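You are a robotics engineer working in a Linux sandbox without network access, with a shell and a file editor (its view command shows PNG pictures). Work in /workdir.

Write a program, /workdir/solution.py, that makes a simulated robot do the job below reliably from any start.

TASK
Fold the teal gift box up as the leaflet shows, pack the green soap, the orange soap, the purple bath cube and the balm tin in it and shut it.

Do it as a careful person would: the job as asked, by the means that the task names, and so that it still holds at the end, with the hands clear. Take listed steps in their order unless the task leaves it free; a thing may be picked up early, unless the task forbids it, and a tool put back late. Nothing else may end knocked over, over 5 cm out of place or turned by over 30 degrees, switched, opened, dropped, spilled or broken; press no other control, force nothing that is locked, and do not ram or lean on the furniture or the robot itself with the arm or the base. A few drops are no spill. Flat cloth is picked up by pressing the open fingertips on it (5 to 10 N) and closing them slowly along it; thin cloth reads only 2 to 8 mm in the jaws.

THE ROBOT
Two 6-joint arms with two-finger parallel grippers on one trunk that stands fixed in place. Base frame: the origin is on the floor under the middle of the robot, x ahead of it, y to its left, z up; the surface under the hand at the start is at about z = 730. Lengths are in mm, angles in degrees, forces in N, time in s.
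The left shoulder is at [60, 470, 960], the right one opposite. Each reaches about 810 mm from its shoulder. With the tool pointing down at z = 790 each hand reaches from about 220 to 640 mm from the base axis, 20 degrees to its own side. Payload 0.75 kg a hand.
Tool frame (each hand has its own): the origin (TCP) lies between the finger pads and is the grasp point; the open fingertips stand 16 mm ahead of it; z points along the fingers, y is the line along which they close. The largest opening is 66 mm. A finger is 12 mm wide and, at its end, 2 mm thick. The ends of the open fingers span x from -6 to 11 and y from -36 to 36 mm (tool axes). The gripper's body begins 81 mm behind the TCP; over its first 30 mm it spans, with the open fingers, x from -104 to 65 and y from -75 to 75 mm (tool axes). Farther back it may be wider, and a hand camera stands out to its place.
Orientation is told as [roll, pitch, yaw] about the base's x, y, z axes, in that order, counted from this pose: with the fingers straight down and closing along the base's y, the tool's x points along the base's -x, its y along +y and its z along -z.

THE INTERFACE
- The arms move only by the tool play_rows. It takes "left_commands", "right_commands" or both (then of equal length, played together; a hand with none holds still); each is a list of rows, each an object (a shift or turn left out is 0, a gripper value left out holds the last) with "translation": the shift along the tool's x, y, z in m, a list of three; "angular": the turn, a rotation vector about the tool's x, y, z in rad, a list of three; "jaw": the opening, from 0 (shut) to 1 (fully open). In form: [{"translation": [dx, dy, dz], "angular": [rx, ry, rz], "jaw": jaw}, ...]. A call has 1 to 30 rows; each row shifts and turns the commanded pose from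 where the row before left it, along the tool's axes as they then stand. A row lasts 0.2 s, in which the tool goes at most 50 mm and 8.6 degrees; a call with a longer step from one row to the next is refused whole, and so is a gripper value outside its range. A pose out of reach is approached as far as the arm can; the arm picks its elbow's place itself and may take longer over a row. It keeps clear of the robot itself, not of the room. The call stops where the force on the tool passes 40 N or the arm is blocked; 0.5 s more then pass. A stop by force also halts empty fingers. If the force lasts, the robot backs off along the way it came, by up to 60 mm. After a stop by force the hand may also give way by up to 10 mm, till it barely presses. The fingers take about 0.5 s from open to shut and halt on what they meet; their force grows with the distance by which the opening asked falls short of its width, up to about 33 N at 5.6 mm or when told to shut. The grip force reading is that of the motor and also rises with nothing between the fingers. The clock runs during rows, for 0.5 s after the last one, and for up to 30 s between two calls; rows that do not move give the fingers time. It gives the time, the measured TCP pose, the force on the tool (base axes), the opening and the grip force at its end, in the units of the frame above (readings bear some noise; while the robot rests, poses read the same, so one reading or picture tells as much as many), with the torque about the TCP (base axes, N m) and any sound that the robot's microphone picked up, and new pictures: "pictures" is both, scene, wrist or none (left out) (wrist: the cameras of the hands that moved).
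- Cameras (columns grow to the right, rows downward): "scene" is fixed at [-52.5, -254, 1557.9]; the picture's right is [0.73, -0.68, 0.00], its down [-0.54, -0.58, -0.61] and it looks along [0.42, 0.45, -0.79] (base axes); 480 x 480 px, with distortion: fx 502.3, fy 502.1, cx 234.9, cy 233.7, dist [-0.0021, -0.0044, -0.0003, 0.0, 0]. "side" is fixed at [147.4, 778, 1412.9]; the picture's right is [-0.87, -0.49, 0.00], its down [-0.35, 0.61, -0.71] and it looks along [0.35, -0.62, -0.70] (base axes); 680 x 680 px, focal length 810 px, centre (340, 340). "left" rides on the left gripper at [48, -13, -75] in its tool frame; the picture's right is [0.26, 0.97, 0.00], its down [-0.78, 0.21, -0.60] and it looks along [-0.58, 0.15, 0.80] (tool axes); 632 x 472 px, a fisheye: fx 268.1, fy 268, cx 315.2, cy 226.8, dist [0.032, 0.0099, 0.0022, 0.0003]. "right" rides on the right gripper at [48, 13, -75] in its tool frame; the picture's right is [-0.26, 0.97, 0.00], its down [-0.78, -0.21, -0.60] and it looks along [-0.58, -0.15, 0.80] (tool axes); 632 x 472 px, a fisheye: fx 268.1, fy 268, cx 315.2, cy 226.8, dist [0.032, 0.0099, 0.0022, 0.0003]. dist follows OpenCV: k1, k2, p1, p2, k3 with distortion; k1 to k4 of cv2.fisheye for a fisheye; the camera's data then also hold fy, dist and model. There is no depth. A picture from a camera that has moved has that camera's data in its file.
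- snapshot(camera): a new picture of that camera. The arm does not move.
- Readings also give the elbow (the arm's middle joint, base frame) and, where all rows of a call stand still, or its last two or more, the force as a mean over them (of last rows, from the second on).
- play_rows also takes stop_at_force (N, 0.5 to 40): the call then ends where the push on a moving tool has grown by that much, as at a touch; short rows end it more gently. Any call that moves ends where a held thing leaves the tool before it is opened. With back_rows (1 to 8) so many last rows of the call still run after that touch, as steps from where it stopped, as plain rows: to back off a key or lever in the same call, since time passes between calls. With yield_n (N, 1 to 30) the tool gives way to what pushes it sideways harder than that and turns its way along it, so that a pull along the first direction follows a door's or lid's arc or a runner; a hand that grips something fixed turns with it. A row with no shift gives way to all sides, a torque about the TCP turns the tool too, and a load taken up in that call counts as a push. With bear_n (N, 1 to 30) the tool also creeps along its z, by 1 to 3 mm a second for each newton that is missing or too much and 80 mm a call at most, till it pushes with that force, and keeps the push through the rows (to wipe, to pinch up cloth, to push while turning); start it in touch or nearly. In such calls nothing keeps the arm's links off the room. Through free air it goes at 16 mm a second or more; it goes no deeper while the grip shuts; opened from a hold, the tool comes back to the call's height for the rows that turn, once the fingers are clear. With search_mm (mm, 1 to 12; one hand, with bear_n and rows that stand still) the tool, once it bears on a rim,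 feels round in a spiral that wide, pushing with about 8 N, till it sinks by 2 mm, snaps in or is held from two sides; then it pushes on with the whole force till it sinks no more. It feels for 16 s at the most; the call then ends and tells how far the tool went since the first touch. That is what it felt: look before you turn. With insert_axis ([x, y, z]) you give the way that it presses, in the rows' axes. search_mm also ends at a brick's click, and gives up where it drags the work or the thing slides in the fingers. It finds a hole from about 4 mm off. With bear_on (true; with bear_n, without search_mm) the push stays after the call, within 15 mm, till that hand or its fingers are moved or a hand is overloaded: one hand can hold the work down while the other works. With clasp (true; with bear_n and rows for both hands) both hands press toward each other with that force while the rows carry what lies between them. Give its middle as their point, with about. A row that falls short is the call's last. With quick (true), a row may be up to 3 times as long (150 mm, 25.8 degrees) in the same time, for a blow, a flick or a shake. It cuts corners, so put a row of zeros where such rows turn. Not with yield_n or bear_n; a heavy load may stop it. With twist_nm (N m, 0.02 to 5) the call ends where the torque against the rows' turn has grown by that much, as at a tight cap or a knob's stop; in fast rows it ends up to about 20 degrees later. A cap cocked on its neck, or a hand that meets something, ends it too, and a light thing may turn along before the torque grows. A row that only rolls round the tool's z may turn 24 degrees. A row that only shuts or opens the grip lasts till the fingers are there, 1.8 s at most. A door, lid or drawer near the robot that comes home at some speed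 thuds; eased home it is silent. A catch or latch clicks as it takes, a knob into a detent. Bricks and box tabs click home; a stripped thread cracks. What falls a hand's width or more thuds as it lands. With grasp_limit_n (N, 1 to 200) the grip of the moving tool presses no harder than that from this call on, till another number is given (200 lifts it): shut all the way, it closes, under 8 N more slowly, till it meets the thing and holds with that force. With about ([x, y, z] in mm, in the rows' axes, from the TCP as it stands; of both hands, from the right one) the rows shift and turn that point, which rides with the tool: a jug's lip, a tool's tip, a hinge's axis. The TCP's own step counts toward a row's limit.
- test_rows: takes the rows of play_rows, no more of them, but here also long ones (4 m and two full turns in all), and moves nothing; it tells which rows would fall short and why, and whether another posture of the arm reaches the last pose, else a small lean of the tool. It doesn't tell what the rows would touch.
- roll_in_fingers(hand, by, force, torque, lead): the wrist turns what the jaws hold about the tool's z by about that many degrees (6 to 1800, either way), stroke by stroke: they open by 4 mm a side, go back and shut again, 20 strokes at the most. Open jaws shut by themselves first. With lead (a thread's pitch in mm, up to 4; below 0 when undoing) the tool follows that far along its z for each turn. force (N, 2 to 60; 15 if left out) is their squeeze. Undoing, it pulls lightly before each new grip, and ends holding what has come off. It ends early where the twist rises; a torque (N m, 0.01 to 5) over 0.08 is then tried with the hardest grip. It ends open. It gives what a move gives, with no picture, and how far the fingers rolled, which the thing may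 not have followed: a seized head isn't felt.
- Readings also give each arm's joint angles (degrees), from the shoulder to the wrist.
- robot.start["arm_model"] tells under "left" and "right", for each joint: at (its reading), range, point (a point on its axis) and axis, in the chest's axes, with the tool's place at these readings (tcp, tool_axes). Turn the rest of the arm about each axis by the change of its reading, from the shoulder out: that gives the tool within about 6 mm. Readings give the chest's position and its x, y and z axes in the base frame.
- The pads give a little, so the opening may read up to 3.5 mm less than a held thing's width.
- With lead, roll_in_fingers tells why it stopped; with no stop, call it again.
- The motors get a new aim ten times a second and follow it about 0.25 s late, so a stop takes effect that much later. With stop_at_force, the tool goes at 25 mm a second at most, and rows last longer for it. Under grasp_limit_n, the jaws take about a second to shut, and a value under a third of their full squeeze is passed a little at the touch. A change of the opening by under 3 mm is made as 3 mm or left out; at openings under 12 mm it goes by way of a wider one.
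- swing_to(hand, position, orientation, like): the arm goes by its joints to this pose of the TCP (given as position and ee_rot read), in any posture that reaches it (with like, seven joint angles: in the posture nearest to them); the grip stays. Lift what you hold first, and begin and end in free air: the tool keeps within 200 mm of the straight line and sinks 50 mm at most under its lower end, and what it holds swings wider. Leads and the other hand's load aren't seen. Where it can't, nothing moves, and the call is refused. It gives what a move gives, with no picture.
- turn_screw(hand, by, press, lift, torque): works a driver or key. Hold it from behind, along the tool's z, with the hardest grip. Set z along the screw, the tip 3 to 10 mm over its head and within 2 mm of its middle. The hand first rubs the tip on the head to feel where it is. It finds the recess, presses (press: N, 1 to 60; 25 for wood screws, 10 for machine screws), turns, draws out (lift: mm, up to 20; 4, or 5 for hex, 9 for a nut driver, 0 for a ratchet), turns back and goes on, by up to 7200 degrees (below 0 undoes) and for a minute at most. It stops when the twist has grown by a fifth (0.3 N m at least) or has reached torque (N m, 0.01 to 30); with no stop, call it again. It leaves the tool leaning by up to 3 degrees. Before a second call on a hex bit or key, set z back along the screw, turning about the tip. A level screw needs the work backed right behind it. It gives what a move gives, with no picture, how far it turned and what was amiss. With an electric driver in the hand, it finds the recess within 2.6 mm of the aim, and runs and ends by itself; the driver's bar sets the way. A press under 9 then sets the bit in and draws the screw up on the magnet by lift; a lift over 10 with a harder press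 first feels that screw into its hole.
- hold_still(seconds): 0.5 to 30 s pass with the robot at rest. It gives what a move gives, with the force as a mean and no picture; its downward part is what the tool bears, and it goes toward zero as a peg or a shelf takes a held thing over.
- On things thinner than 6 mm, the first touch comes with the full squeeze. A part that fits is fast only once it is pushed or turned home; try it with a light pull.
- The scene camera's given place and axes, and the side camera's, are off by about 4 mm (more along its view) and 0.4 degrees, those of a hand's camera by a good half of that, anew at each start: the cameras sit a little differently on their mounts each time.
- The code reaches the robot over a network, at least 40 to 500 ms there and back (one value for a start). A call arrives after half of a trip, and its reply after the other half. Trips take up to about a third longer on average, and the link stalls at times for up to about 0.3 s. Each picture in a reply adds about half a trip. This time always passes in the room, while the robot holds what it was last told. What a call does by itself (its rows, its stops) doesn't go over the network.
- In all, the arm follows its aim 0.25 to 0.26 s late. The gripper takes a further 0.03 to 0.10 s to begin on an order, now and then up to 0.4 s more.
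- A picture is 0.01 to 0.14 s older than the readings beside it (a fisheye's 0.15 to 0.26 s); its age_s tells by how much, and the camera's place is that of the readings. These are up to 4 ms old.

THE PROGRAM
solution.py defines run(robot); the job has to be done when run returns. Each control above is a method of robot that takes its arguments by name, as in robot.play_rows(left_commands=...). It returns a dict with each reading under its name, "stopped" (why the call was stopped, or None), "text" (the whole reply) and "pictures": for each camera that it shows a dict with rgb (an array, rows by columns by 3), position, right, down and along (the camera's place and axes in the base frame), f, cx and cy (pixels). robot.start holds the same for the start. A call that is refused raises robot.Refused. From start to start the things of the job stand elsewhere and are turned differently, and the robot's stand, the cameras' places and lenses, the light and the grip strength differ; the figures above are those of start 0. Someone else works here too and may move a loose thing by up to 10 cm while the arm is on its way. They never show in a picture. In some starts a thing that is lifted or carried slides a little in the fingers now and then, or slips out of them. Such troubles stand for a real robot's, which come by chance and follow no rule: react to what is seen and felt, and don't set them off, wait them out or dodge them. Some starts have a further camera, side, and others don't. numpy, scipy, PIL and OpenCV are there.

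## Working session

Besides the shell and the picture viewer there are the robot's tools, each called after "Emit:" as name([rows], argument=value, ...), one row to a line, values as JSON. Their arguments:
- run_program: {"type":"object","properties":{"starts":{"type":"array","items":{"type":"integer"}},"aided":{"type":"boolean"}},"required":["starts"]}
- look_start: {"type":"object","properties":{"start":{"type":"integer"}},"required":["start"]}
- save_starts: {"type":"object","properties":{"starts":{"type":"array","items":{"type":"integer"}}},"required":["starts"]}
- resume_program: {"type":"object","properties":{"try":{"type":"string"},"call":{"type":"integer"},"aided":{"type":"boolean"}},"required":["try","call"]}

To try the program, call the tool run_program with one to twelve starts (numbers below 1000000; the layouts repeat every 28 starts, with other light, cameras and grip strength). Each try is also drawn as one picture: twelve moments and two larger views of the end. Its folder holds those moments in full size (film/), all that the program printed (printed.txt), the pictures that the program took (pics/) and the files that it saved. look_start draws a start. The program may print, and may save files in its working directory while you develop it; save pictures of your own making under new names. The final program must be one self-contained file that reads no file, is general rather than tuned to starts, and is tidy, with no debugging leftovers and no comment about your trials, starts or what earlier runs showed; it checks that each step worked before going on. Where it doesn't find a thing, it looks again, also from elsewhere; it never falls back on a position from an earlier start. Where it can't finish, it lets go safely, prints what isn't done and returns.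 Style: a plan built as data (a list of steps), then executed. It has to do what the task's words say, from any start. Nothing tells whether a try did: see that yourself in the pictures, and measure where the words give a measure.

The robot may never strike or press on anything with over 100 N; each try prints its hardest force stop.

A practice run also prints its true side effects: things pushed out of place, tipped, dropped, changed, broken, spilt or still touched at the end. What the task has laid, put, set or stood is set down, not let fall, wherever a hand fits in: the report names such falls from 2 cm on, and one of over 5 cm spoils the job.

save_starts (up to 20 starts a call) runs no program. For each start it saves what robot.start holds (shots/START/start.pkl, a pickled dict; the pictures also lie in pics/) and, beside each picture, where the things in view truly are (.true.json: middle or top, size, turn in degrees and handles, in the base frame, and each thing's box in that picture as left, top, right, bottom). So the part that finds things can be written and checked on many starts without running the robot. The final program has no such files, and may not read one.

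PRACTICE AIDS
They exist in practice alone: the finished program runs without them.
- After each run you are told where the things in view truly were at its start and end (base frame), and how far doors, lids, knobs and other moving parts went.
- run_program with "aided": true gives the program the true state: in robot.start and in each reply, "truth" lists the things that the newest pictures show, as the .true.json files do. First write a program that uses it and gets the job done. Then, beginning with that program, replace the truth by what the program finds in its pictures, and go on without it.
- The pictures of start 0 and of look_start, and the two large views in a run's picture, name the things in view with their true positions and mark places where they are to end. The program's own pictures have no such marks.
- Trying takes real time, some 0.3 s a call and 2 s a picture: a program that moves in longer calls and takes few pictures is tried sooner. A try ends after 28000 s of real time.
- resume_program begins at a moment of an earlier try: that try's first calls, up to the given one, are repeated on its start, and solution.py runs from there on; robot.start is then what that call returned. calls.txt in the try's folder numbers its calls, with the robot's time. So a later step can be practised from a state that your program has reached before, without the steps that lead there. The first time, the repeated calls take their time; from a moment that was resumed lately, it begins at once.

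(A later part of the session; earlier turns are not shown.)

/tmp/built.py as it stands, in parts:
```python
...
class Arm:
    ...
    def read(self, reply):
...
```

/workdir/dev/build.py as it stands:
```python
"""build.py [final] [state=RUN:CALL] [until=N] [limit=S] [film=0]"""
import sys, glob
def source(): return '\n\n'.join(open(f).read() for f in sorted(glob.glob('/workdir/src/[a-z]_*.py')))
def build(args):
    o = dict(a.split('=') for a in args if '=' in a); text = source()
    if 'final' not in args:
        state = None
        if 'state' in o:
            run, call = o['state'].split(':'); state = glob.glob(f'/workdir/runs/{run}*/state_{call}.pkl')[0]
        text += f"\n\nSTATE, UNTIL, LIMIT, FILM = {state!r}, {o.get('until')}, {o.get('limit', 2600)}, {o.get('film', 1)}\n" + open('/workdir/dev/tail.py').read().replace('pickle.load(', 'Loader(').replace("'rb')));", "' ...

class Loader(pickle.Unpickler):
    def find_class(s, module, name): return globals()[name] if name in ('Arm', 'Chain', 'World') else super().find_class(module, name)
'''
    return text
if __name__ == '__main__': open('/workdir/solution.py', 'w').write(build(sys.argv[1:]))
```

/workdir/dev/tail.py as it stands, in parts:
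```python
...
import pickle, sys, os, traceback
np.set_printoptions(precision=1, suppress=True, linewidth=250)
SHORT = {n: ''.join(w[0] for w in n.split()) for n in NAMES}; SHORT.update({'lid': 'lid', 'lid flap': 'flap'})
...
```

```bash
cd /workdir; cat src/h_folding.py
```

```text
LIFTED = 17.0  # From this angle on a finger gets behind a panel.
FRONT = ("front wall", "wall top", "inner wall")


def spring_back(angle):
    """Where a crease comes to rest after it has been held at an angle."""
    return 0.59 * angle - 2


def lever_stance(rig, panel, overbend=None):
    """How the jaws take a panel for levering: its crease, the free edge, the inner tip's distance, the opening and the rolls."""
    world, length = rig.world, LENGTH[panel]
    crease, angle = world.crease(panel), world.angle(panel)
    if panel == "inner wall":
        crease, angle = world.box() @ CREASE[INDEX[panel]], angle + 1.1 * world.angle("wall top")
    _, out, top = polar(length, np.clip(angle, 0, 90))
    play = 4.5 if top < 2 else 6.0
    back = min(OPEN - out - play, 10 if top < 2 else 30)
    rolls = np.arange(15, 37.0 if angle > 35 else 47.0)
    reached = 90 + rolls + np.degrees(np.arcsin(back * cos(rolls) / length))
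    roll = rolls[np.abs(reached - (overbend or 180)).argmin()]
    return crease, top, back, back + out + play, np.clip(0.6 * top - 2.7, -1.5, 2.5), roll


def lever_poses(rig, panel, flip, pitch, overbend=None):
    crease, _, back, opening, _, roll = lever_stance(rig, panel, overbend)
    return [crease @ over(-back, CARD / 2, flip, pitch, r, opening) for r in np.linspace(0, roll, 5)]


def lever(rig, panel, overbend=None):
    """Raises a panel with one fingertip planted inside its crease and the other behind its free edge.

    The jaws roll over the planted tip. Given an angle to overbend to, they then shut on the panel.
    """
    world, length = rig.world, LENGTH[panel]
    flip, pitch = rig.easiest(LEFT, LEANS, lambda lean: lever_poses(rig, panel, *lean, overbend))

    def hovering(height):
        crease, top, back, opening, tilt, _ = lever_stance(rig, panel, overbend)
        return crease @ over(-back, 6 if height is None else top + height, flip, pitch, tilt, opening)

    approach(rig, LEFT, lambda: hovering(25), lever_stance(rig, panel)[3])
    rig.move(LEFT, hovering(25), jaw=lever_stance(rig, panel)[3], grasp_limit_n=200)
    rig.settle(LEFT, lambda: hovering(None), 1.3, look=True)
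    crease, top, back, opening, tilt, roll = lever_stance(rig, panel, overbend)
    flat, inner = top < 2, 1 if flip else -1

    def planted(width, r, z=CARD / 2):
        return crease @ over(-back, z, flip, pitch, r, width)

    landing = dict(push=-14 * Z, finger=0 if flat else inner * opening / 2)
    rig.move(LEFT, planted(opening, tilt), step=2, hold=1, jaw=opening, **landing)
    if flat:
        rig.stay(LEFT, jaw=length + back - 4, hold=0, grasp_limit_n=18, **landing)
    rolls = np.r_[tilt, steps(tilt, roll, 4)]
    contact = max(top - opening * sin(tilt), 1) + back * sin(rolls)
    gaps = np.maximum(np.sqrt((length ** 2 - contact ** 2).clip(0)) + back * cos(rolls), back / cos(roll) + 5)
    world.loosen(7, 2.5)
    world.expect(panel, max(world.angle(panel), 12) + 8, 14)
    rig.follow(LEFT, list(map(planted, gaps, rolls)), jaw=gaps - (12 if top < 15 else 3),
               push=-14 * Z, finger=inner * gaps[-1] / 2, grasp_limit_n=8)
    width = gaps[-1]
    if overbend and contact[-1] > 0.72 * length:
        wedge = 90 - roll - np.degrees(np.arcsin(back * cos(roll) / length))
        widths = steps(width, back * sin(wedge) / sin(wedge + roll) + CARD, 4)
        width = widths[-1]
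        world.expect(panel, spring_back(180 - wedge), 8)
        rig.follow(LEFT, [planted(w, roll) for w in widths], jaw=np.r_[widths[:-1], 0],
                   push=-12 * Z, finger=inner * width / 2, grasp_limit_n=20, hold=2)
        rig.wait(5)
    widths = steps(width, OPEN, 14)
    easing = [planted(w, roll - 10 * (k + 1) / len(widths), 6) for k, w in enumerate(widths)]
    rig.follow(LEFT, [planted(width, roll, 3), planted(width, roll, 5)] + easing, jaw=[None, None, *widths], grasp_limit_n=200)
    rig.release(LEFT, OPEN)
    rig.move(LEFT, crease @ over(-back - 5, length + 20, flip, pitch, roll / 2, OPEN))


def bend(rig, panel, angle):
    """Pinches a raised panel and holds it overbent for a while."""
    world = rig.world
    flip, pitch = rig.easiest(LEFT, LEANS, lambda lean: [
        world.crease(panel) @ pose for pose in [over(30, 5, *lean)] +
        [turn(X, a) @ over(0, 32, *lean) for a in np.linspace(0, angle - 90, 6)]])
    before = world.angle(panel)
    grip, crease = pinch(rig, panel, flip, pitch), world.crease(panel)
    world.loosen(7, 2.5)
    world.expect(panel, max(before, spring_back(angle)), 10)
    rig.follow(LEFT, [crease @ turn(X, a) @ grip for a in steps(0, angle - 90, 5)], push=-2 * Z, hold=1)
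    rig.wait(5)
    rig.follow(LEFT, [crease @ turn(X, a) @ grip for a in steps(angle - 90, 2, 8)])
    rig.release(LEFT, 24 if angle > 130 else OPEN)
    rig.withdraw(LEFT)


def lift_a_side(rig):
    """Levers up a side, so that the blank can be taken by it; if none is well placed, slides the blank first."""
    now = rig.world.x[BOX]
    moves = vec(*product(range(-100, 101, 20), range(-100, 101, 20), [0]))
    bother = sum(crowding(rig, footprint(rig), now + share * moves) for share in (0.5, 1)) / 4
    costs = []
    for side in SIDES:
        points = apply(CREASE[INDEX[side]], [(0, LENGTH[side], 0), (0, -150, 0)])
        costs.append(strain(rig, on_table(points, now + moves)).max(1) + 0.5 * crowding(rig, points[:1], now + moves) + bother
                     + 0.05 * norm(moves) + 6 * moves.any(1) - 0.3 * rig.world.angle(side))
    side, choice = np.unravel_index(np.argmin(costs), np.shape(costs))
    if moves[choice].any():
        slide(rig, moves[choice])
    else:
        lever(rig, SIDES[side])
    inspect(rig)


def stand_up(rig, panel, rest, station):
    """One stroke toward leaving a panel standing at about the angle rest."""
    y = 0.8 * min(CREASE[INDEX[panel]][1, 3], 170)
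    make_room(rig, station, y)
    angle, needed = rig.world.angle(panel), (rest + 2) / 0.59
    if angle < LIFTED:
        lever(rig, panel)
    elif angle < 68:
        bend(rig, panel, min(needed, 147))
    else:
        lever(rig, panel, needed + 4)
    inspect(rig, y)


def turn_ear(rig, ear):
    """Pinches an ear from above and swings it in, well past square."""
    world, side, hinge = rig.world, PANELS[ear][0], CREASE[INDEX[ear]]
    right, back = np.sign(hinge[:2, 3])

    def at(angle, depth=20.0, level=True):
        grip = frame([right * back * Y, -back * Z, -right * X], (right * (143.5 - depth), back * 90.2, 0))
        pose, foot = world.panels()[INDEX[side]] @ turn(hinge[:3, 0], angle, hinge[:3, 3]) @ grip, world.crease(side)
        tilted = turn(foot[:3, 0], 84 - world.angle(side), foot[:3, 3]) @ pose
        return tilted if level else frame(tilted[:3, :3].T, pose[:3, 3])

    approach(rig, LEFT, lambda: at(world.angle(ear), -25, False), 26)
    start = world.angle(ear)
    rig.move(LEFT, at(start, -5, False))
    rig.settle(LEFT, lambda: at(start, level=False))
    grip_card(rig, LEFT)
    world.expect(ear, 75, 25)
    world.doubt(3, side)
    world.loosen(2.5, 1.5)
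    rig.follow(LEFT, [at(a) for a in steps(start, 152, 7)], hold=1)
    rig.wait(5)
    rig.follow(LEFT, [at(a) for a in steps(152, 88, 8)])
    rig.release(LEFT, 22)
    rig.move(LEFT, at(88, -30))
    world.expect(ear, 86, 12)


def turn_ears(rig, ears, x):
    """Swings ears in while the right hand holds the blank down by its inner wall, at x."""
    world = rig.world
    make_room(rig, "ears")
    if world.looks[RIGHT] < 3:
        acquaint_right(rig)
    places = {lean: tool(x, -161, CARD / 2, 0, -9 * (lean > 25), -lean) for lean in range(21, 52, 5)}
    lean = rig.easiest(RIGHT, {lean: 4 * abs(lean - 31) for lean in places},
                       lambda lean: [shift(z=z) @ world.box() @ places[lean] for z in (42, 0)])
    hold(rig, RIGHT, places[lean], 13, height=70)
    for ear in ears:
        if world.angle(ear) < 76:
            turn_ear(rig, ear)
    inspect(rig)
    rig.withdraw(RIGHT, height=70)


def at_front(rig, u, z, roll, lean=4.0, opening=0.0):
    """The right hand at the front wall, rolled toward its shoulder; its outer fingertip is u inside the crease, z over it."""
    return rig.world.box() @ tool(-25, u - 59.6, z, 0, lean, -roll) @ shift(y=opening / 2)


def hold_base(rig):
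    hold(rig, LEFT, tool(0, 25, CARD / 2, 90, 0, 26), 11, above=75, height=120)


def start_front(rig):
    """Lifts the front wall part way by the inner wall, while the left hand holds the base."""
    world = rig.world

    def at(angle, out=33.0):
        slope = 55 + 0.12 * angle
        _, y, z = polar(53.9, angle) + polar(4.9, angle + 3) + polar(out, slope)
        return at_front(rig, -y, z, 90 - slope, 2)

    hold_base(rig)
    start = world.angle("front wall")
    approach(rig, RIGHT, lambda: at(start, 90), 64)
    rig.move(RIGHT, at(start, 55))
    rig.settle(RIGHT, lambda: at(start), 2.5)
    grip_card(rig, RIGHT)
    world.expect("front wall", 18, 9)
    world.expect("wall top", 3, 2)
    world.expect("inner wall", max(world.angle("inner wall"), 22), 9)
    world.loosen(4, 1.5)
    rig.follow(RIGHT, [at(a) for a in steps(start, 55, 7)], push=3 * Z, hold=1)
    rig.wait(4)
    rig.follow(RIGHT, [at(a) for a in steps(55, 30, 8)])
    rig.release(RIGHT, 30)
    rig.move(RIGHT, at(30, 80), jaw=OPEN)
    rig.withdraw(LEFT, height=130)
    park(rig, RIGHT)


def curl(rig):
    """Overbends the inner wall toward the base, so that it stays about square to the front wall."""
    world = rig.world

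    def at(slope, flip, least, depth=22.0):
        wall = np.interp(slope, (105, 135), (world.angle("front wall"), 2))
        _, y, z = polar(53.9, wall) + polar(4.9, wall + 8) + polar(53 - depth, slope)
        return world.crease("front wall") @ over(y, z, flip, 0, max(slope, least) - 90)

    def slope():
        return sum(map(world.angle, FRONT))

    stance = rig.easiest(LEFT, {(flip, least): 12 * least for flip in (0, 180) for least in (70, 76, 82, 88)}, lambda stance: [
        at(slope(), *stance, -20), *(at(a, *stance) for a in np.linspace(slope(), 145, 5))])
    approach(rig, LEFT, lambda: at(slope(), *stance, -20), 48, 120)
    rig.settle(LEFT, lambda: at(slope(), *stance))
    grip_card(rig, LEFT)
    there, back = steps(slope(), 145, 5), steps(145, 110, 6)
    world.expect("inner wall", 72, 12)
    world.doubt(6, "front wall")
    world.loosen(6, 2.5)
    rig.follow(LEFT, [at(a, *stance) for a in there], push=-Z, hold=1)
    rig.wait(5)
    rig.follow(LEFT, [at(a, *stance) for a in back])
    rig.release(LEFT, 22)
    rig.follow(LEFT, line(rig.goal(LEFT), at(110, *stance, -25)))
    rig.withdraw(LEFT, height=140)


def roll_over(rig):
    """The right hand pushes the front wall up, reaches over it and draws the inner wall down against it."""
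    world, inward, wide, upright = rig.world, rig.world.box()[:3, 1], 50.0, 77.0

    def upper(u, z, opening=0.0):
        roll = np.interp(z, (8, 24), (32, 44))
        return at_front(rig, u - opening * cos(roll), z - opening * sin(roll), roll, 4, opening)

    def ridge(angle):
        return -58 * cos(angle), 58 * sin(angle)

    def outside(z, angle):
        return -z * cos(angle) / sin(angle) - CARD / 2

    def drawing(slope):
        """The outer finger rests on the front wall and the upper one on the inner wall, which is at this slope."""
        angle, out = np.interp(slope, (-60, -10), (86, upright)), np.interp(slope, (-70, -30, 0, 30), (31, 32, 35, 42))
        roll, lean = np.interp(slope, (-70, -30, 0), (20, 34, 44)), np.interp(slope, (-70, 0), (-20, 4))
        u, z = ridge(angle) + (polar(out, slope) + polar(2, slope + 90))[1:]
        low = 25.0
        for _ in range(4):
            opening = (u - outside(low, angle)) / cos(roll)
            low = z - opening * sin(roll)
        return at_front(rig, outside(low, angle), low, roll, lean, opening), opening

    hold_base(rig)
    approach(rig, RIGHT, lambda: upper(-110, 70), OPEN, 110)
    rig.stay(RIGHT, jaw=0, hold=0, grasp_limit_n=200)
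    start = min(world.angle("front wall"), upright - 10)
    u, low = ridge(start)[0], max(ridge(start)[1] - 12, 8)
    rig.move(RIGHT, upper(u - 40, low + 20))
    rig.settle(RIGHT, lambda: upper(u - 22, low))
    for panel, angle, spread in zip(FRONT, (60, 15, 85), (25, 12, 20)):
        world.expect(panel, angle, spread)
    angles = steps(start, upright - 5, 4)
    widths = [np.clip(1.6 * (a - 38), 0, wide) * (a > 45.5) for a in angles]
    rig.move(RIGHT, upper(u - 4, low), step=6)
    rig.follow(RIGHT, [upper(ridge(a)[0] - 1, max(low, ridge(a)[1] - 10), w) for a, w in zip(angles, widths)],
               jaw=widths, push=inward)
    rig.follow(RIGHT, [upper(u, z, wide) for u, z in ((-19, 52), (-19, 60), (-19, 68), (-14, 75), (-6, 80), (3, 83))],
               jaw=wide, hold=1)
    rig.move(RIGHT, at_front(rig, outside(46, upright), 46, 44, 4, wide), step=5, push=inward, hold=1)
    for slopes in np.array_split(steps(30, -68, 5), 4):
        poses, widths = zip(*map(drawing, slopes))
        rig.follow(RIGHT, poses, jaw=widths, push=-2 * Z, hold=1)
    rig.stay(RIGHT, jaw=0, hold=2)
    rig.withdraw(LEFT)
    if not 3 < rig.arms[RIGHT].width < 10:
        raise Failed("the inner wall wasn't caught")
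    pull = np.clip(world.x[1] - 150, 0, 70)
    while pull > 0 and crowding(rig, vec(*[(x, -60 - pull, 0) for x in range(-90, 91, 30)]), world.x[None, BOX])[0] > 8:
        pull -= 5
    rig.move(RIGHT, shift(*-pull * inward) @ rig.goal(RIGHT), step=8, push=-2 * Z, hold=1)
    world.put(shift(*-pull * inward) @ world.box(), 5, 2)
    rig.move(RIGHT, clamp(rig, -20), swing=3, push=-3 * Z, hold=2)


def clamp(rig, lean, z=24.0, opening=6.0):
    """The right hand astride the rolled wall, as upright as its reach allows."""
    def at(roll):
        return at_front(rig, 2.25 - opening / 2, z, roll, lean, opening)

    return at(rig.easiest(RIGHT, {roll: 12 * roll for roll in range(3, 25, 3)}, lambda roll: [at(roll)]))


def clamp_again(rig):
    """Takes the rolled wall between the right fingers from above."""
    approach(rig, RIGHT, lambda: shift(*10 * rig.world.box()[:3, 1]) @ clamp(rig, -20, 85, 50), 50)
    rig.settle(RIGHT, lambda: shift(*14 * rig.world.box()[:3, 1]) @ clamp(rig, -20, 24, 50))
    rig.move(RIGHT, clamp(rig, -20), step=5, jaw=0, hold=3)


def press_tabs(rig):
    """With the inner wall held in lightly, one left fingertip presses the wall's top until the tabs click home."""
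    world, clicks = rig.world, rig.clicks
    for panel, angle in zip(FRONT, (90, 55, 125)):
        world.expect(panel, angle, 2)
    for panel in NAMES[1:5]:
        world.expect(panel, 89, 1)
    rig.stay(RIGHT, jaw=12, hold=1)
    rig.move(RIGHT, turn(world.box()[:3, 1], -11, rig.goal(RIGHT)[:3, 3]) @ rig.goal(RIGHT), swing=3)
    rig.stay(RIGHT, jaw=0, hold=4, grasp_limit_n=5, push=-Z)
    place = tool(72, -56, 54, 90, 8, 18) @ shift(y=-34)
    world.loosen(4, 2)
    approach(rig, LEFT, lambda: world.box() @ shift(10, 30, 40) @ place, OPEN, 150)
    rig.settle(LEFT, lambda: world.box() @ shift(z=12) @ place, 1.3)
    for force in (8, 14, 20, 25, 28):
        rig.move(LEFT, world.box() @ place, push=-force * Z, finger=34, hold=4)
        if rig.clicks > clicks:
            break
    rig.release(RIGHT, 24)
    rig.move(LEFT, shift(z=5) @ rig.tip(LEFT), step=3)
    rig.move(LEFT, shift(0, 40, 50) @ rig.goal(LEFT))
    rig.withdraw(RIGHT)
    world.loosen(5, 2)
    for panel, angle, spread in zip(FRONT, (75, 35, 100), (20, 12, 15)):
        world.expect(panel, *((90, 0.5) if rig.clicks else (angle, spread)))
    park(rig, RIGHT)


def fold_front(rig):
    """One stroke toward a front wall that is up, rolled over and locked."""
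    wall, top, inner = map(rig.world.angle, FRONT)
    if wall + top + inner < LIFTED + 1:
        park(rig, RIGHT)
        lever(rig, "inner wall")
    elif wall > 75:
        clamp_again(rig)
        press_tabs(rig)
    else:
        make_room(rig, "front")
        if wall < 13:
            start_front(rig)
        elif top + inner < 62:
            curl(rig)
        else:
            rig.clicks = 0
            roll_over(rig)
            press_tabs(rig)
    inspect(rig, -10)


def hold_front(rig):
    """The right hand holds the box down by the top of its front wall, with its camera turned out of the left hand's way."""
    def place(yaw, lean):
        return tool(-70, -56.5, 54.5, yaw, lean, -46)

    options = {(yaw, lean): cost + 10 * lean for yaw, cost in ((167, 0), (205, 0), (90, 60), (230, 60)) for lean in (3, 10, 17)}
    choice = rig.easiest(RIGHT, options, lambda option: [
        rig.world.box() @ shift(*way) @ place(*option) for way in ((0, 0, 42), (0, 0, 0), (0, -11, -10), (0, -48, 24))])
    hold(rig, RIGHT, place(*choice), 10)


def raise_back(rig):
    """Swings the back wall and the lid upright by a wing; they stay about half way up."""
    world = rig.world

    def at(angle, out=0.0):
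        return world.box() @ turn(X, angle, 59.6 * Y) @ tool(87.3, 183, 30, 90, 0, 42 + angle / 9) @ shift(z=-out)

    make_room(rig, "packing")
    park(rig, LEFT)
    hold_front(rig)
    start = world.angle("back wall")
    approach(rig, LEFT, lambda: at(start, 50), 40, 110 + 2 * start)
    rig.settle(LEFT, lambda: at(start, 22))
    rig.move(LEFT, at(start), step=8, hold=1)
    grip_card(rig, LEFT, 12)
    world.expect("back wall", 36, 14)
    world.doubt(2, "lid", "right lid wing")
    world.loosen(3, 1.5)
    rig.follow(LEFT, [at(a) for a in steps(start, 89, 5)], hold=1)
    rig.wait(4)
    rig.follow(LEFT, [at(a) for a in steps(89, 48, 6)])
    rig.release(LEFT, 26)
    rig.move(LEFT, at(48, 55))
    rig.withdraw(RIGHT)
    inspect(rig, 70, 200)


def shut_lid(rig):
    """Pushes the lid over from behind, folds its flap under between the fingers and presses it in."""
    world, x, span = rig.world, 58.0, 45.0

    def behind(angle):
        """The shut tips on the lid's back, with the lid at this angle from the table."""
        point = (vec(x, 59.6, 0) + polar(53.9, min(angle, 90)) + polar(np.interp(angle, (50, 80, 140), (105, 90, 67)), angle)
                 + polar(np.interp(angle, (40, 90, 140), (14, 3, 1)), angle - 90))
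        return world.box() @ tool(*point, 0, 0, np.interp(angle, (90, 140), (50, 44)))

    def astride(lid, roll, opening):
        """The rear fingertip on the lid, span from its end; the jaws rolled forward from the lid's plane."""
        point = vec(x, 59.6, 53.9) + polar(LENGTH["lid"] - span, 90 + lid) + polar(CARD / 2, lid)
        return world.box() @ shift(*point) @ turn(X, lid + roll - 90) @ shift(y=-opening / 2) @ DOWN

    def folding(flap):
        """Roll and opening that put the front fingertip on the flap at this angle."""
        _, along, under = span * Y + CARD / 2 * Z + polar(27, flap) + polar(CARD / 2, flap - 90)
        return np.degrees(np.arctan2(under, along)), np.hypot(along, under)

    for hand in HANDS:
        park(rig, hand, 220 if hand == LEFT else 130)
    hold_front(rig)
    start = min(world.angle("back wall") + world.angle("lid"), 135)
    rig.travel(LEFT, shift(*world.box()[:3, :3] @ (35 * Y + polar(14, start - 90))) @ behind(start), 220, jaw=0)
    rig.move(LEFT, behind(start), step=10)
    world.expect("back wall", 80, 20)
    world.expect("lid", 45, 25)
    world.loosen(4, 2)
    rig.follow(LEFT, [behind(a) for a in steps(start, 140, 5)], hold=1)
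    widths = [14, 28, 42, 56, OPEN]
    rig.follow(LEFT, [astride(50, -4, w) for w in widths], jaw=widths, hold=1)
    rolls, widths = zip((2, OPEN), (8, OPEN), (14, OPEN), *map(folding, steps(50, 112, 8)))
    rig.follow(LEFT, [astride(50, r, w) for r, w in zip(rolls, widths)], jaw=widths, hold=1)
    holder = rig.goal(RIGHT)
    rig.follow(RIGHT, [shift(*world.box()[:3, :3] @ way) @ holder for way in ((0, 0, 1), (0, -5, 2), (0, -11, 1), (0, -11, -10))])
    roll, width = rolls[-1], widths[-1]
    rig.follow(LEFT, [astride(lid, roll, width) for lid in steps(50, 71, 3)], hold=1)
    rig.follow(LEFT, [astride(71, r, width + 12) for r in steps(roll, -4, 6)], jaw=width + 12, hold=1)
    rig.move(RIGHT, rig.goal(RIGHT) @ shift(z=-50))
    park(rig, RIGHT)
    rig.follow(LEFT, [astride(lid, -4, width + 12) for lid in steps(71, 90, 4)], hold=2)
    world.expect("back wall", 89, 3)
    world.expect("lid", 85, 15)
    world.expect("lid flap", 85, 10)
    rig.withdraw(LEFT, height=170)
    rig.wait(3)
    inspect(rig, -40, 200)
```

```bash
cd /workdir; python3 - <<'E'
p='dev/tail.py'; t=open(p).read()
t=t.replace("np.set_printoptions(precision=1","""import types
sys.modules['built'] = types.ModuleType('built')
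for _c in (Arm, Chain, World): _c.__module__ = 'built'; setattr(sys.modules['built'], _c.__name__, _c)
np.set_printoptions(precision=1""",1)
open(p,'w').write(t)
E
cat dev/lib.py dev/draw.py dev/sheet.py dev/ed.py; python3 dev/build.py limit=1500; OMP_NUM_THREADS=1 timeout 300 python3 dev/mock.py 19 | tail -3
```

```text
"""the dev build in one namespace, for offline use"""
import sys, glob
sys.path.insert(0, '/workdir/dev')
from build import build
open('/tmp/built.py', 'w').write(build(['film=0']))
exec(compile(open('/tmp/built.py').read(), '/tmp/built.py', 'exec'), globals())
def load(path): return Loader(open(path, 'rb')).load()
def rundir(run): return sorted(glob.glob(f'/workdir/runs/{run}*'))[-1]
_files = {}
def picture_of(run, s, hide=True):
    import json
    if run not in _files: _files[run] = [(f[:-4] + 'png', json.load(open(f))) for f in sorted(glob.glob(rundir(run) + '/pics/*.json'), key=lambda f: int(f.split('/')[-1].split('_')[0])) if f.endswith(('left.json', 'right.json'))]
    name = min(_files[run], key=lambda e: norm(vec(*e[1]['position']) - s['data']['position']) + norm(vec(*e[1]['along']) - s['data']['along']) + abs(e[1].get('age_s', 0) - s['data']['age_s']))[0]
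    d = dict(s['data']); d['rgb'] = cv2.imread(name)[..., ::-1]
    p = Picture(d); p.name = name
    if hide: p.hide_fingers(s['mount'], s['width'])
    return p
def parts(hand,w):
    sy=-1 if hand=='left' else 1
    B=dict(rail=((-36,28),(-77,77),(92,128)),block=((-124,-36),(-25,25),(110,160)),stalk=((20,63),(sy*13-16,sy*13+16),(82,112)),body=((-33,33),(-33,33),(128,240)))
    for s in(1,-1):
        for h0,h1 in((0,6),(6,14),(14,24),(24,36),(36,50),(50,66),(66,92)):
            h=min((h0+h1)/2,66); B[f'f{s}_{h0}']=((-4.8-.35*h,4.8+.21*h),tuple(sorted((s*w/2,s*(w/2+2.7+.4*h)))),(h0,h1))
    return B
_clouds={}
def cloud(hand,w,gap=6):
    key=hand,round(w),gap
    if key not in _clouds:
        P=[];N=[]
        for n,b in parts(hand,round(w)).items():
            g=np.stack(np.meshgrid(*[np.linspace(a,c,int((c-a)/gap)+2) for a,c in b],indexing='ij'),-1); m=np.ones(g.shape[:3],bool); m[1:-1,1:-1,1:-1]=0
            P.append(g[m]*(1,1,-1)); N+=[n]*m.sum()
        _clouds[key]=np.vstack(P),np.array(N)
    return _clouds[key]
def hands(TL,wl,TR,wr,gap=6):
    P,N=cloud('left',wl,gap); P=apply(inverse(TR)@TL,P)*(1,1,-1); best=(1e9,)
    for n,b in parts('right',wr).items():
        b=np.array(b,float); d=np.maximum(b[:,0]-P,P-b[:,1]); d=norm(np.maximum(d,0))+np.minimum(d.max(1),0); best=min(best,(round(d.min()),str(N[d.argmin()]),n))
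    return best
def angles_of(**k):
    inv={v:n for n,v in SHORT.items()}; a=np.zeros(14)
    for s,v in k.items(): a[INDEX[inv[s]]-1]=v
    return a
def card(hand,T,w,angles,skip=(),hmin=14,gap=6):
    P,N=cloud(hand,w,gap); k=-P[:,2]>=hmin; P=apply(T,P[k]); N=N[k]; res=[(round(P[:,2].min()),str(N[P[:,2].argmin()]),'table')]
    for i,M in enumerate(placed_panels(np.eye(4),angles)):
        if SHORT[NAMES[i]] in skip: continue
        Q=apply(inverse(M),P); o=np.maximum((Q[:,:2]@BOUNDS[i,:,:2].T+BOUNDS[i,:,2]).max(1),0); d=np.hypot(o,Q[:,2]); res.append((round(d.min()),str(N[d.argmin()]),SHORT[NAMES[i]]))
    return sorted(res)[:3]
from lib import *
def overlay(w,hand,q,mount,pic,text='',size=(530,396)):
    im=cv2.resize(np.ascontiguousarray(pic.rgb[...,::-1]).astype(np.uint8),None,fx=2,fy=2,interpolation=cv2.INTER_CUBIC); cam=w.tip(hand,q)@mount
    k,px,n,free=w.outline(pic,cam); kk=w.match(pic,cam,3)[0]
    for i,p,f in zip(k,px,free): cv2.circle(im,tuple((p*2+.5).round().astype(int).tolist()),3,((0,255,0) if f else (0,255,255)) if i in kk else (0,0,255),-1)
    im=cv2.resize(np.ascontiguousarray(im[::-1,::-1]),size,interpolation=cv2.INTER_AREA); cv2.putText(im,text,(4,18),0,.55,(255,0,255),2); return im
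def sheet(out,cols=3,name='/tmp/m0.png'):
    out=list(out)
    while len(out)%cols: out.append(out[0]*0)
    cv2.imwrite(name,np.vstack([np.hstack(out[i:i+cols]) for i in range(0,len(out),cols)]))
import sys,glob,cv2,numpy as np,json
sys.path.insert(0,'/workdir/dev')
from cam import project
# sheet.py run cam first last [cols] [x y z half]
run=sorted(glob.glob(f'/workdir/runs/{sys.argv[1]}*'))[-1]; cams=sys.argv[2].split(','); a,b=int(sys.argv[3]),int(sys.argv[4]); cols=int(sys.argv[5]) if len(sys.argv)>5 else 4
W=1600//cols; out=[]
for f in sorted(glob.glob(run+'/pics/*.png')):
    n,c=f.split('/')[-1][:-4].split('_')
    if c not in cams or not a<=int(n)<=b: continue
    im=cv2.imread(f)
    if c in('left','right'): im=im[::-1,::-1][:,40:-40]
    elif len(sys.argv)>6:
        cd=json.load(open(f[:-4]+'.json')); P=np.array(sys.argv[6:9],float); u=project(cd,P); r=int(float(sys.argv[9])*cd['f']/np.linalg.norm(P-cd['position']))
        im=cv2.getRectSubPix(im,(2*r,int(1.6*r)),(float(u[0]),float(u[1])))
    im=cv2.resize(im,(W,int(W*.8)),interpolation=cv2.INTER_CUBIC if im.shape[1]<W else cv2.INTER_AREA); cv2.putText(im,n,(4,18),0,.6,(0,0,255),2); out.append(im)
while len(out)%cols: out.append(out[0]*0)
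cv2.imwrite('/tmp/m0.png',np.vstack([np.hstack(out[i:i+cols]) for i in range(0,len(out),cols)])); print(run,len(out))
import glob
def path(k): return glob.glob(f'/workdir/src/{k}_*.py')[0] if len(k)==1 else k
def sub(f,a,b,n=1):
    f=path(f); s=open(f).read(); assert s.count(a)>=1,(f,a); assert n==0 or s.count(a)==1,('ambiguous',f,a); open(f,'w').write(s.replace(a,b))
def redo(f,name,text):
    """replace a top-level function or a method"""
    import re
    f=path(f); s=open(f).read(); m=re.search(rf'^( *)def {name}\(',s,re.M); ind=m[1]
    e=re.search(rf'\n\n+(?={ind}(def|class) |[^ \n])',s[m.end():]); end=m.end()+e.start() if e else len(s)-1
    open(f,'w').write(s[:m.start()]+text.strip('\n')+s[end:])
19 The box is folded, packed and shut.
   t 962 cpu 29 strokes 27 carries 5 l9 r30 l9x r21 @ 341 125 0
```

Emit:
run_program(starts=[19,0], aided=true)

```text
start 19: the program ran to its end; ended at 1373 s after 717 calls; force stops 0; side effects: none; picture: runs/042_start19/film.png
truly, at the start (base frame, mm): teal gift box middle [380.0, 225.0, 731.0], turned -8.0 degrees; green soap middle [463.0, -88.0, 747.0], turned -146.0 degrees; teal gift box inside top [380.0, 226.0, 732.0], turned -8.0 degrees; orange soap middle [346.0, -58.0, 747.0], turned -153.0 degrees; purple bath cube middle [388.0, -131.0, 747.0], turned -144.0 degrees; balm tin middle [421.0, -15.0, 747.0], turned -150.0 degrees; teal gift box front wall middle [368.0, 139.0, 731.0], turned to -0.0 degrees (shut 90.0, open 0.0); teal gift box wall top middle [364.0, 110.0, 731.0], turned to -0.0 degrees (shut 90.0, open 0.0); teal gift box inner wall middle [360.0, 81.0, 731.0], turned to 0.0 degrees (shut 90.0, open 0.0); teal gift box right front ear middle [485.0, 123.0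, 731.0], turned to -0.0 degrees (shut 90.0, open 0.0); teal gift box right side middle [497.0, 209.0, 731.0], turned to -0.0 degrees (shut 90.0, open 0.0); teal gift box left front ear middle [251.0, 155.0, 731.0], turned to -0.0 degrees (shut 90.0, open 0.0); teal gift box left side middle [263.0, 241.0, 731.0], turned to -0.0 degrees (shut 90.0, open 0.0); teal gift box back wall middle [392.0, 311.0, 731.0], turned to -0.0 degrees (shut 90.0, open 0.0); bamboo soap board middle [404.0, -73.0, 734.0], turned -150.0 degrees; teal gift box right back ear middle [508.0, 294.0, 731.0], turned to 0.0 degrees (shut 90.0, open 0.0)
truly, at the end (base frame, mm): teal gift box middle [341.0, 155.0, 731.0], turned 1.0 degrees; green soap middle [312.0, 131.0, 741.0], turned -89.0 degrees; teal gift box inside top [341.0, 157.0, 732.0], turned 1.0 degrees; orange soap middle [374.0, 143.0, 741.0], turned 2.0 degrees; purple bath cube middle [314.0, 186.0, 741.0], turned 2.0 degrees; balm tin middle [374.0, 190.0, 741.0], turned 1.0 degrees; teal gift box lid flap middle [340.0, 221.0, 898.0], turned to 41.5 degrees (shut 90.0, open 0.0); teal gift box wall top middle [341.0, 98.0, 785.0], turned to 91.5 degrees (shut 90.0, open 0.0); teal gift box right lid wing middle [427.0, 225.0, 828.0], turned to 89.6 degrees (shut 90.0, open 0.0); teal gift box inner wall middle [341.0, 101.0, 758.0], turned to 87.7 degrees (shut 90.0, open 0.0); teal gift box front wall middle [341.0, 96.0, 758.0], turned to 89.5 degrees (shut 90.0, open 0.0); teal gift box lid middle [339.0, 244.0, 827.0], turned to 47.6 degrees (shut 90.0, open 0.0); teal gift box right side middle [432.0, 157.0, 758.0], turned to 89.6 degrees (shut 90.0, open 0.0); teal gift box right back ear middle [402.0, 214.0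, 758.0], turned to 88.4 degrees (shut 90.0, open 0.0); teal gift box left lid wing middle [252.0, 223.0, 828.0], turned to 90.2 degrees (shut 90.0, open 0.0); teal gift box back wall middle [340.0, 233.0, 751.0], turned to 48.9 degrees (shut 90.0, open 0.0)
truly, parts that move: teal gift box front wall turns from 90 (shut) to 0 (open) degrees: -0 at the start, -5.8 to 90.5 on the way, 89.5 at the end; teal gift box wall top turns from 90 (shut) to 0 (open) degrees: -0 at the start, -1.1 to 92.8 on the way, 91.5 at the end; teal gift box inner wall turns from 90 (shut) to 0 (open) degrees: 0 at the start, 0 to 136.6 on the way, 87.7 at the end; teal gift box right front ear turns from 90 (shut) to 0 (open) degrees: -0 at the start, -9.2 to 148.6 on the way, 89.6 at the end; teal gift box right side turns from 90 (shut) to 0 (open) degrees: -0 at the start, -0 to 145.3 on the way, 89.6 at the end; teal gift box left front ear turns from 90 (shut) to 0 (open) degrees: -0 at the start, -9.8 to 145.4 on the way, 89.6 at the end; teal gift box left side turns from 90 (shut) to 0 (open) degrees: -0 at the start, -0 to 145.6 on the way, 89.4 at the end; teal gift box back wall turns from 90 (shut) to 0 (open) degrees: -0 at the start, -1.9 to 90.5 on the way, 48.9 at the end
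pack the green soap: the right hand is held off its place
The box is folded, packed and shut.

start 0: the program ran to its end; ended at 213 s after 115 calls; force stops 1, the hardest at 40 N; side effects: gift box is still touched; picture: runs/042_start0/film.png
truly, at the start (base frame, mm): teal gift box middle [323.0, 251.0, 731.0], turned -116.0 degrees; green soap middle [340.0, -167.0, 747.0], turned 139.0 degrees; teal gift box inside top [324.0, 251.0, 732.0], turned -116.0 degrees; orange soap middle [339.0, -47.0, 747.0], turned 132.0 degrees; purple bath cube middle [279.0, -106.0, 747.0], turned 141.0 degrees; balm tin middle [399.0, -108.0, 747.0], turned 135.0 degrees; teal gift box back wall middle [401.0, 213.0, 731.0], turned to -0.0 degrees (shut 90.0, open 0.0); teal gift box right back ear middle [348.0, 108.0, 731.0], turned to 0.0 degrees (shut 90.0, open 0.0); teal gift box lid middle [475.0, 176.0, 731.0], turned to -0.0 degrees (shut 90.0, open 0.0); teal gift box right side middle [271.0, 146.0, 731.0], turned to -0.0 degrees (shut 90.0, open 0.0); teal gift box right lid wing middle [430.0, 78.0, 731.0], turned to 0.0 degrees (shut 90.0, open 0.0); bamboo soap board middle [339.0, -107.0, 734.0], turned 135.0 degrees; teal gift box left back ear middle [453.0, 318.0, 731.0], turned to 0.0 degrees (shut 90.0, open 0.0); teal gift box front wall middle [246.0, 290.0, 731.0], turned to -0.0 degrees (shut 90.0, open 0.0); teal gift box lid flap middle [546.0, 141.0, 731.0], turned to -0.0 degrees (shut 90.0, open 0.0); teal gift box left lid wing middle [526.0, 271.0, 731.0], turned to 0.0 degrees (shut 90.0, open 0.0)
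truly, at the end (base frame, mm): teal gift box middle [357.0, 336.0, 1088.0], turned 152.0 degrees; green soap middle [340.0, -167.0, 747.0], turned 139.0 degrees; teal gift box inside top [357.0, 334.0, 1089.0], turned 152.0 degrees; orange soap middle [339.0, -47.0, 747.0], turned 132.0 degrees; purple bath cube middle [279.0, -106.0, 747.0], turned 141.0 degrees; balm tin middle [399.0, -108.0, 747.0], turned 135.0 degrees; teal gift box left side middle [406.0, 309.0, 986.0], turned to 19.0 degrees (shut 90.0, open 0.0); teal gift box left front ear middle [449.0, 384.0, 988.0], turned to 1.0 degrees (shut 90.0, open 0.0); teal gift box left back ear middle [363.0, 235.0, 985.0], turned to 0.4 degrees (shut 90.0, open 0.0); teal gift box front wall middle [400.0, 411.0, 1090.0], turned to -0.3 degrees (shut 90.0, open 0.0); teal gift box back wall middle [313.0, 261.0, 1087.0], turned to -0.3 degrees (shut 90.0, open 0.0); teal gift box wall top middle [414.0, 437.0, 1090.0], turned to 0.2 degrees (shut 90.0, open 0.0); teal gift box inner wall middle [429.0, 462.0, 1091.0], turned to 0.1 degrees (shut 90.0, open 0.0); teal gift box right side middle [344.0, 342.0, 1185.0], turned to 84.3 degrees (shut 90.0, open 0.0); teal gift box left lid wing middle [310.0, 165.0, 988.0], turned to 1.4 degrees (shut 90.0, open 0.0); teal gift box lid middle [272.0, 189.0, 1086.0], turned to 0.3 degrees (shut 90.0, open 0.0)
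truly, parts that move: teal gift box back wall turns from 90 (shut) to 0 (open) degrees: -0 at the start, -1.2 to 3.5 on the way, -0.3 at the end; teal gift box right back ear turns from 90 (shut) to 0 (open) degrees: 0 at the start, -18.4 to 0 on the way, -5.7 at the end; teal gift box lid turns from 90 (shut) to 0 (open) degrees: -0 at the start, -0.1 to 1.3 on the way, 0.3 at the end; teal gift box right side turns from 90 (shut) to 0 (open) degrees: -0 at the start, -0 to 145.9 on the way, 84.3 at the end; teal gift box right lid wing turns from 90 (shut) to 0 (open) degrees: 0 at the start, 0 to 0 on the way, 0 at the end; teal gift box left back ear turns from 90 (shut) to 0 (open) degrees: 0 at the start, 0 to 0.4 on the way, 0.4 at the end; teal gift box front wall turns from 90 (shut) to 0 (open) degrees: -0 at the start, -0.3 to 0.9 on the way, -0.3 at the end; teal gift box lid flap turns from 90 (shut) to 0 (open) degrees: -0 at the start, -0 to -0 on the way, -0 at the end
stand up the left side: the box isn't found
stand up the left side: the box isn't found
Not done: stand up the left side; turn in three ears; turn in the last ear; roll the front wall over and lock it; stand up the right lid wing; stand up the left lid wing; stand up the lid flap; raise the back wall; pack the balm tin; pack the purple bath cube; pack the orange soap; pack the green soap; shut the lid
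```

```bash
cd /workdir; ls -la --time-style=full-iso runs/042_start19 | head -8; ls -la --time-style=full-iso runs/042_start0 | head; grep -E '##|FAILED|LOST|MISS|!!|TILT' runs/042_start19/trace.txt | cut -c1-260
```

```text
total 12176
drwxr-xr-x  4 agent agent    4096 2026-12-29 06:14:17.309182717 +0000 .
drwxr-xr-x 44 agent agent    4096 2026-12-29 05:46:05.189111347 +0000 ..
-rw-r--r--  1 agent agent   15650 1970-01-01 00:00:00.000000000 +0000 calls.txt
drwxr-xr-x  2 agent agent    4096 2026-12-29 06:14:17.241182714 +0000 film
-rw-r--r--  1 agent agent 1187537 1970-01-01 00:00:00.000000000 +0000 film.png
drwxr-xr-x  2 agent agent   12288 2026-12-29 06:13:50.342451886 +0000 pics
-rw-r--r--  1 agent agent      94 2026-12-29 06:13:51.045181610 +0000 printed.txt
total 3392
drwxr-xr-x  4 agent agent    4096 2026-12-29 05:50:49.593123342 +0000 .
drwxr-xr-x 44 agent agent    4096 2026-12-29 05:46:05.189111347 +0000 ..
-rw-r--r--  1 agent agent    2332 1970-01-01 00:00:00.000000000 +0000 calls.txt
drwxr-xr-x  2 agent agent    4096 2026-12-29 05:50:49.545123340 +0000 film
-rw-r--r--  1 agent agent 1190572 1970-01-01 00:00:00.000000000 +0000 film.png
drwxr-xr-x  2 agent agent    4096 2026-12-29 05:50:21.568557483 +0000 pics
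-rw-r--r--  1 agent agent     405 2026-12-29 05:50:22.377122194 +0000 printed.txt
-rw-r--r--  1 agent agent  646806 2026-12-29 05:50:22.383293736 +0000 seen.pkl
-rw-r--r--  1 agent agent   93098 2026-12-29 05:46:04.974020502 +0000 solution.py
0 t0 ## find the blank |  @0 0 0
10 t21 ## lift a side |  @379 216 -7
19 t37 ## lift a side |  @381 264 -6
35 t64 ## lift a side | rs=11 @375 263 -5
50 t89 ## lift a side | rs=16 @366 264 -4
62 t111 ## stand up the right side | rs=30/27~4 @357 266 -4
92 t170 ## stand up the left side | rs=86 @407 244 -2
104 t189 L stand_up>lever:1262 3 [-105    1   19][-47   0 -90] e[ 5  1 -6] F[1 0 3] w45.9 !! stopped in row 2 (left hand): the held thing left the tool; the commanded pose is now the measured one {}
109 t198 ## stand up the left side | rs=85 ls=19/17~7 @415 246 -2
125 t237 ## turn in three ears | rs=85 ls=83/85 @417 246 -2
188 t362 ## turn in the last ear | rs=84 ls=87/84 rfe=84/87 rbe=86/88 lbe=87 @373 253 -2
213 t405 ## roll the front wall over and lock it | rs=84 ls=86 rfe=85/87 lfe=86~12 rbe=86/88 lbe=87 @381 251 -5
230 t436 ## roll the front wall over and lock it | rs=84 ls=86/84 rfe=85/87 lfe=89/85 rbe=86/88 lbe=87 iw=2 @382 251 -6
241 t458 L fold_front>lever:1262 3 [  -2 -133   22][-46   0   0] e[-2  4 -4] F[1 0 1] w47.7 !! stopped in row 2 (left hand): the held thing left the tool; the commanded pose is now the measured one {}
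246 t464 ## roll the front wall over and lock it | rs=84 ls=86/84 rfe=85/86 lfe=88/85 rbe=86 lbe=87 iw=17 @382 259 -6
255 t479 L fold_front>lever:1249 12 [  -1 -130   21][-46  -1   0] e[-1 -2  0] F[1 0 2] w51.8 !! stopped in row 12 (left hand): the held thing left the tool; the commanded pose is now the measured one {}
261 t487 ## roll the front wall over and lock it | rs=84 ls=86/84 rfe=85/86 lfe=88/85 rbe=86 lbe=87 iw=26~4 @383 265 -6
295 t553 ## roll the front wall over and lock it | rs=87 ls=85 rfe=85/86 lfe=87/85 rbe=86 lbe=87 fw=21/24 wt=3 iw=30~3 @340 207 -1
310 t582 ## roll the front wall over and lock it | rs=87 ls=85 rfe=85 lfe=87/84 rbe=86 lbe=87 fw=20~3 wt=3 iw=75~3 @340 205 -1
330 t619 R fold_front>roll_over:1470 6 [-24 -53  39][38 -2 -1] e[1 0 2] F[-4 -9  1] w34.0 !! stopped in row 6 (right hand): the held thing left the tool; the commanded pose is now the measured one {}
333 t623 R fold_front>roll_over:1470 6 [-25 -51  39][ 31 -10  -3] e[1 2 8] F[ 3 10  1] w25.2 !! stopped in row 6 (right hand): the held thing left the tool; the commanded pose is now the measured one {}
345 t643    look l fold_front>press_tabs>approach:1004 0.54 LOST rs=89 ls=89 rfe=89 lfe=89 rbe=86 lbe=87 fw=90 wt=55/51 iw=125 @341 150 -1 moved[0. 0. 0.] err[ 3.3 -7.  -2.2] TILT3
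352 t655 L fold_front>press_tabs:1513 5 [104 -54  50][ 8 18 91] e[-2  3  1] F[ 9 -6 27] w65.9 !! None {'heard': 'click, click'}
359 t668 ## stand up the right lid wing | rs=90 ls=89 rfe=89 lfe=89 rbe=86 lbe=87 fw=90 wt=90/92 iw=90/87 @335 152 1
389 t718 ## stand up the right lid wing | rs=91 ls=90 rfe=89 lfe=89 rbe=86 lbe=87 fw=89 wt=90/92 iw=90/87 rlw=15/17~3 @421 175 2
400 t738 L stand_up>lever:1262 3 [ 87 188  21][ 46  10 -81] e[-12   1  -5] F[0 1 2] w38.9 !! stopped in row 2 (left hand): the held thing left the tool; the commanded pose is now the measured one {}
405 t746 ## stand up the right lid wing | rs=90 ls=90 rfe=89 lfe=89 rbe=86 lbe=87 fw=89 wt=90/92 iw=90/87 rlw=30/32~4 @416 173 5
420 t778 ## stand up the right lid wing | rs=90 ls=91 rfe=89 lfe=89 rbe=86 lbe=87 fw=89 wt=90/92 iw=90 rlw=86 @415 174 4
435 t809 ## stand up the left lid wing | rs=90 ls=91 rfe=89 lfe=89 rbe=87 lbe=87 fw=89 wt=90/92 iw=90 rlw=93 @413 174 4
447 t833 L stand_up>lever:1262 3 [-96 186  17][-46   0 -90] e[ 8 -1 -9] F[1 0 3] w41.1 !! stopped in row 2 (left hand): the held thing left the tool; the commanded pose is now the measured one {}
452 t841 ## stand up the left lid wing | rs=90 ls=89 rfe=89 lfe=89 rbe=87 lbe=87 fw=89 wt=90/92 iw=90 rlw=94 llw=20~14 @416 171 2
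467 t873 ## stand up the left lid wing | rs=90 ls=89 rfe=89 lfe=89 rbe=87 lbe=87 fw=89 wt=90/92 iw=90 rlw=94 llw=85~10 @421 170 2
485 t907 ## stand up the lid flap | rs=90 ls=90 rfe=89 lfe=89 rbe=87 lbe=87 fw=89 wt=90/92 iw=90 rlw=94 llw=90~7 @438 166 1
497 t925 L stand_up>lever:1262 3 [ -2 232  17][45  0  1] e[ -2 -10  -9] F[ 4 -3  0] w39.6 !! stopped in row 1 (left hand): the held thing left the tool; the commanded pose is now the measured one {}
502 t931 ## stand up the lid flap | rs=90 ls=90 rfe=89 lfe=89 rbe=87 lbe=87 fw=89 wt=90/92 iw=90 flap=16/19~3 rlw=93 llw=90~7 @440 157 1
513 t948 L stand_up>lever:1262 4 [  0 229  19][46  0  0] e[ 0 -8 -7] F[0 1 2] w38.9 !! stopped in row 2 (left hand): the held thing left the tool; the commanded pose is now the measured one {}
518 t954 ## stand up the lid flap | rs=90 ls=90 rfe=89 lfe=89 rbe=87 lbe=87 fw=89 wt=90/92 iw=90 flap=31/34~3 rlw=93 llw=90~7 @442 145 1
533 t979 ## raise the back wall | rs=90 ls=90 rfe=89 lfe=89 rbe=87 lbe=87 fw=89 wt=90/92 iw=90 flap=49 rlw=93 llw=90~7 @446 134 2
566 t1049 ## pack the balm tin | rs=91 ls=90 rfe=88 lfe=89 rbe=87 lbe=87 fw=89 wt=90/92 iw=90/88 bw=38 flap=48 rlw=90 llw=90 @346 136 1
589 t1103 ## pack the purple bath cube | rs=91 ls=90 rfe=88 lfe=89 rbe=87/88 lbe=87 fw=89 wt=90/92 iw=90/88 bw=38 flap=48 rlw=91 llw=90 @348 135 1
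609 t1146 ## pack the purple bath cube | rs=91 ls=90 rfe=88 lfe=88 rbe=87/88 lbe=87 fw=89 wt=90/92 iw=90/88 bw=38/36 flap=48 rlw=90 llw=90 @346 134 1
627 t1180 ## pack the orange soap | rs=91 ls=90 rfe=88 lfe=88 rbe=87/88 lbe=87 fw=89 wt=90/92 iw=90/88 bw=36 flap=48 rlw=90 llw=90 @344 135 1
652 t1233 ## pack the green soap | rs=91 ls=90 rfe=87 lfe=88 rbe=87/88 lbe=87 fw=89 wt=90/92 iw=90/88 bw=36 flap=48 rlw=90 llw=90 @346 132 1
669 t1268 FAILED Failed('the right hand is held off its place') ['pack:1780', 'settle:872']
674 t1278 ## pack the green soap | rs=91 ls=90 rfe=87 lfe=88 rbe=87/88 lbe=87 fw=89 wt=90/92 iw=90/88 bw=36 flap=48 rlw=90 llw=90 @344 132 1
693 t1316 ## shut the lid | rs=91 ls=90 rfe=87 lfe=88 rbe=87/88 lbe=87 fw=89 wt=90/92 iw=90/88 bw=36 flap=48 rlw=90 llw=90 @343 134 1
717 t1372    look l shut_lid>inspect:994 0.73  rs=91 ls=90 rfe=87 lfe=88 rbe=87/88 lbe=87 fw=89 wt=90 iw=90/88 bw=92/49 lid=83/48 flap=88/42 rlw=90 llw=90 @342 149 1 moved[-2.3 15.9  0.2] err[ 1.3 -5.7 -0.3] MISS
717 t1372 ## end rs=91 ls=90 rfe=87 lfe=88 rbe=87/88 lbe=87 fw=89 wt=90 iw=90/88 bw=92/49 lid=83/48 flap=88/42 rlw=90 llw=90 @342 149 1
```

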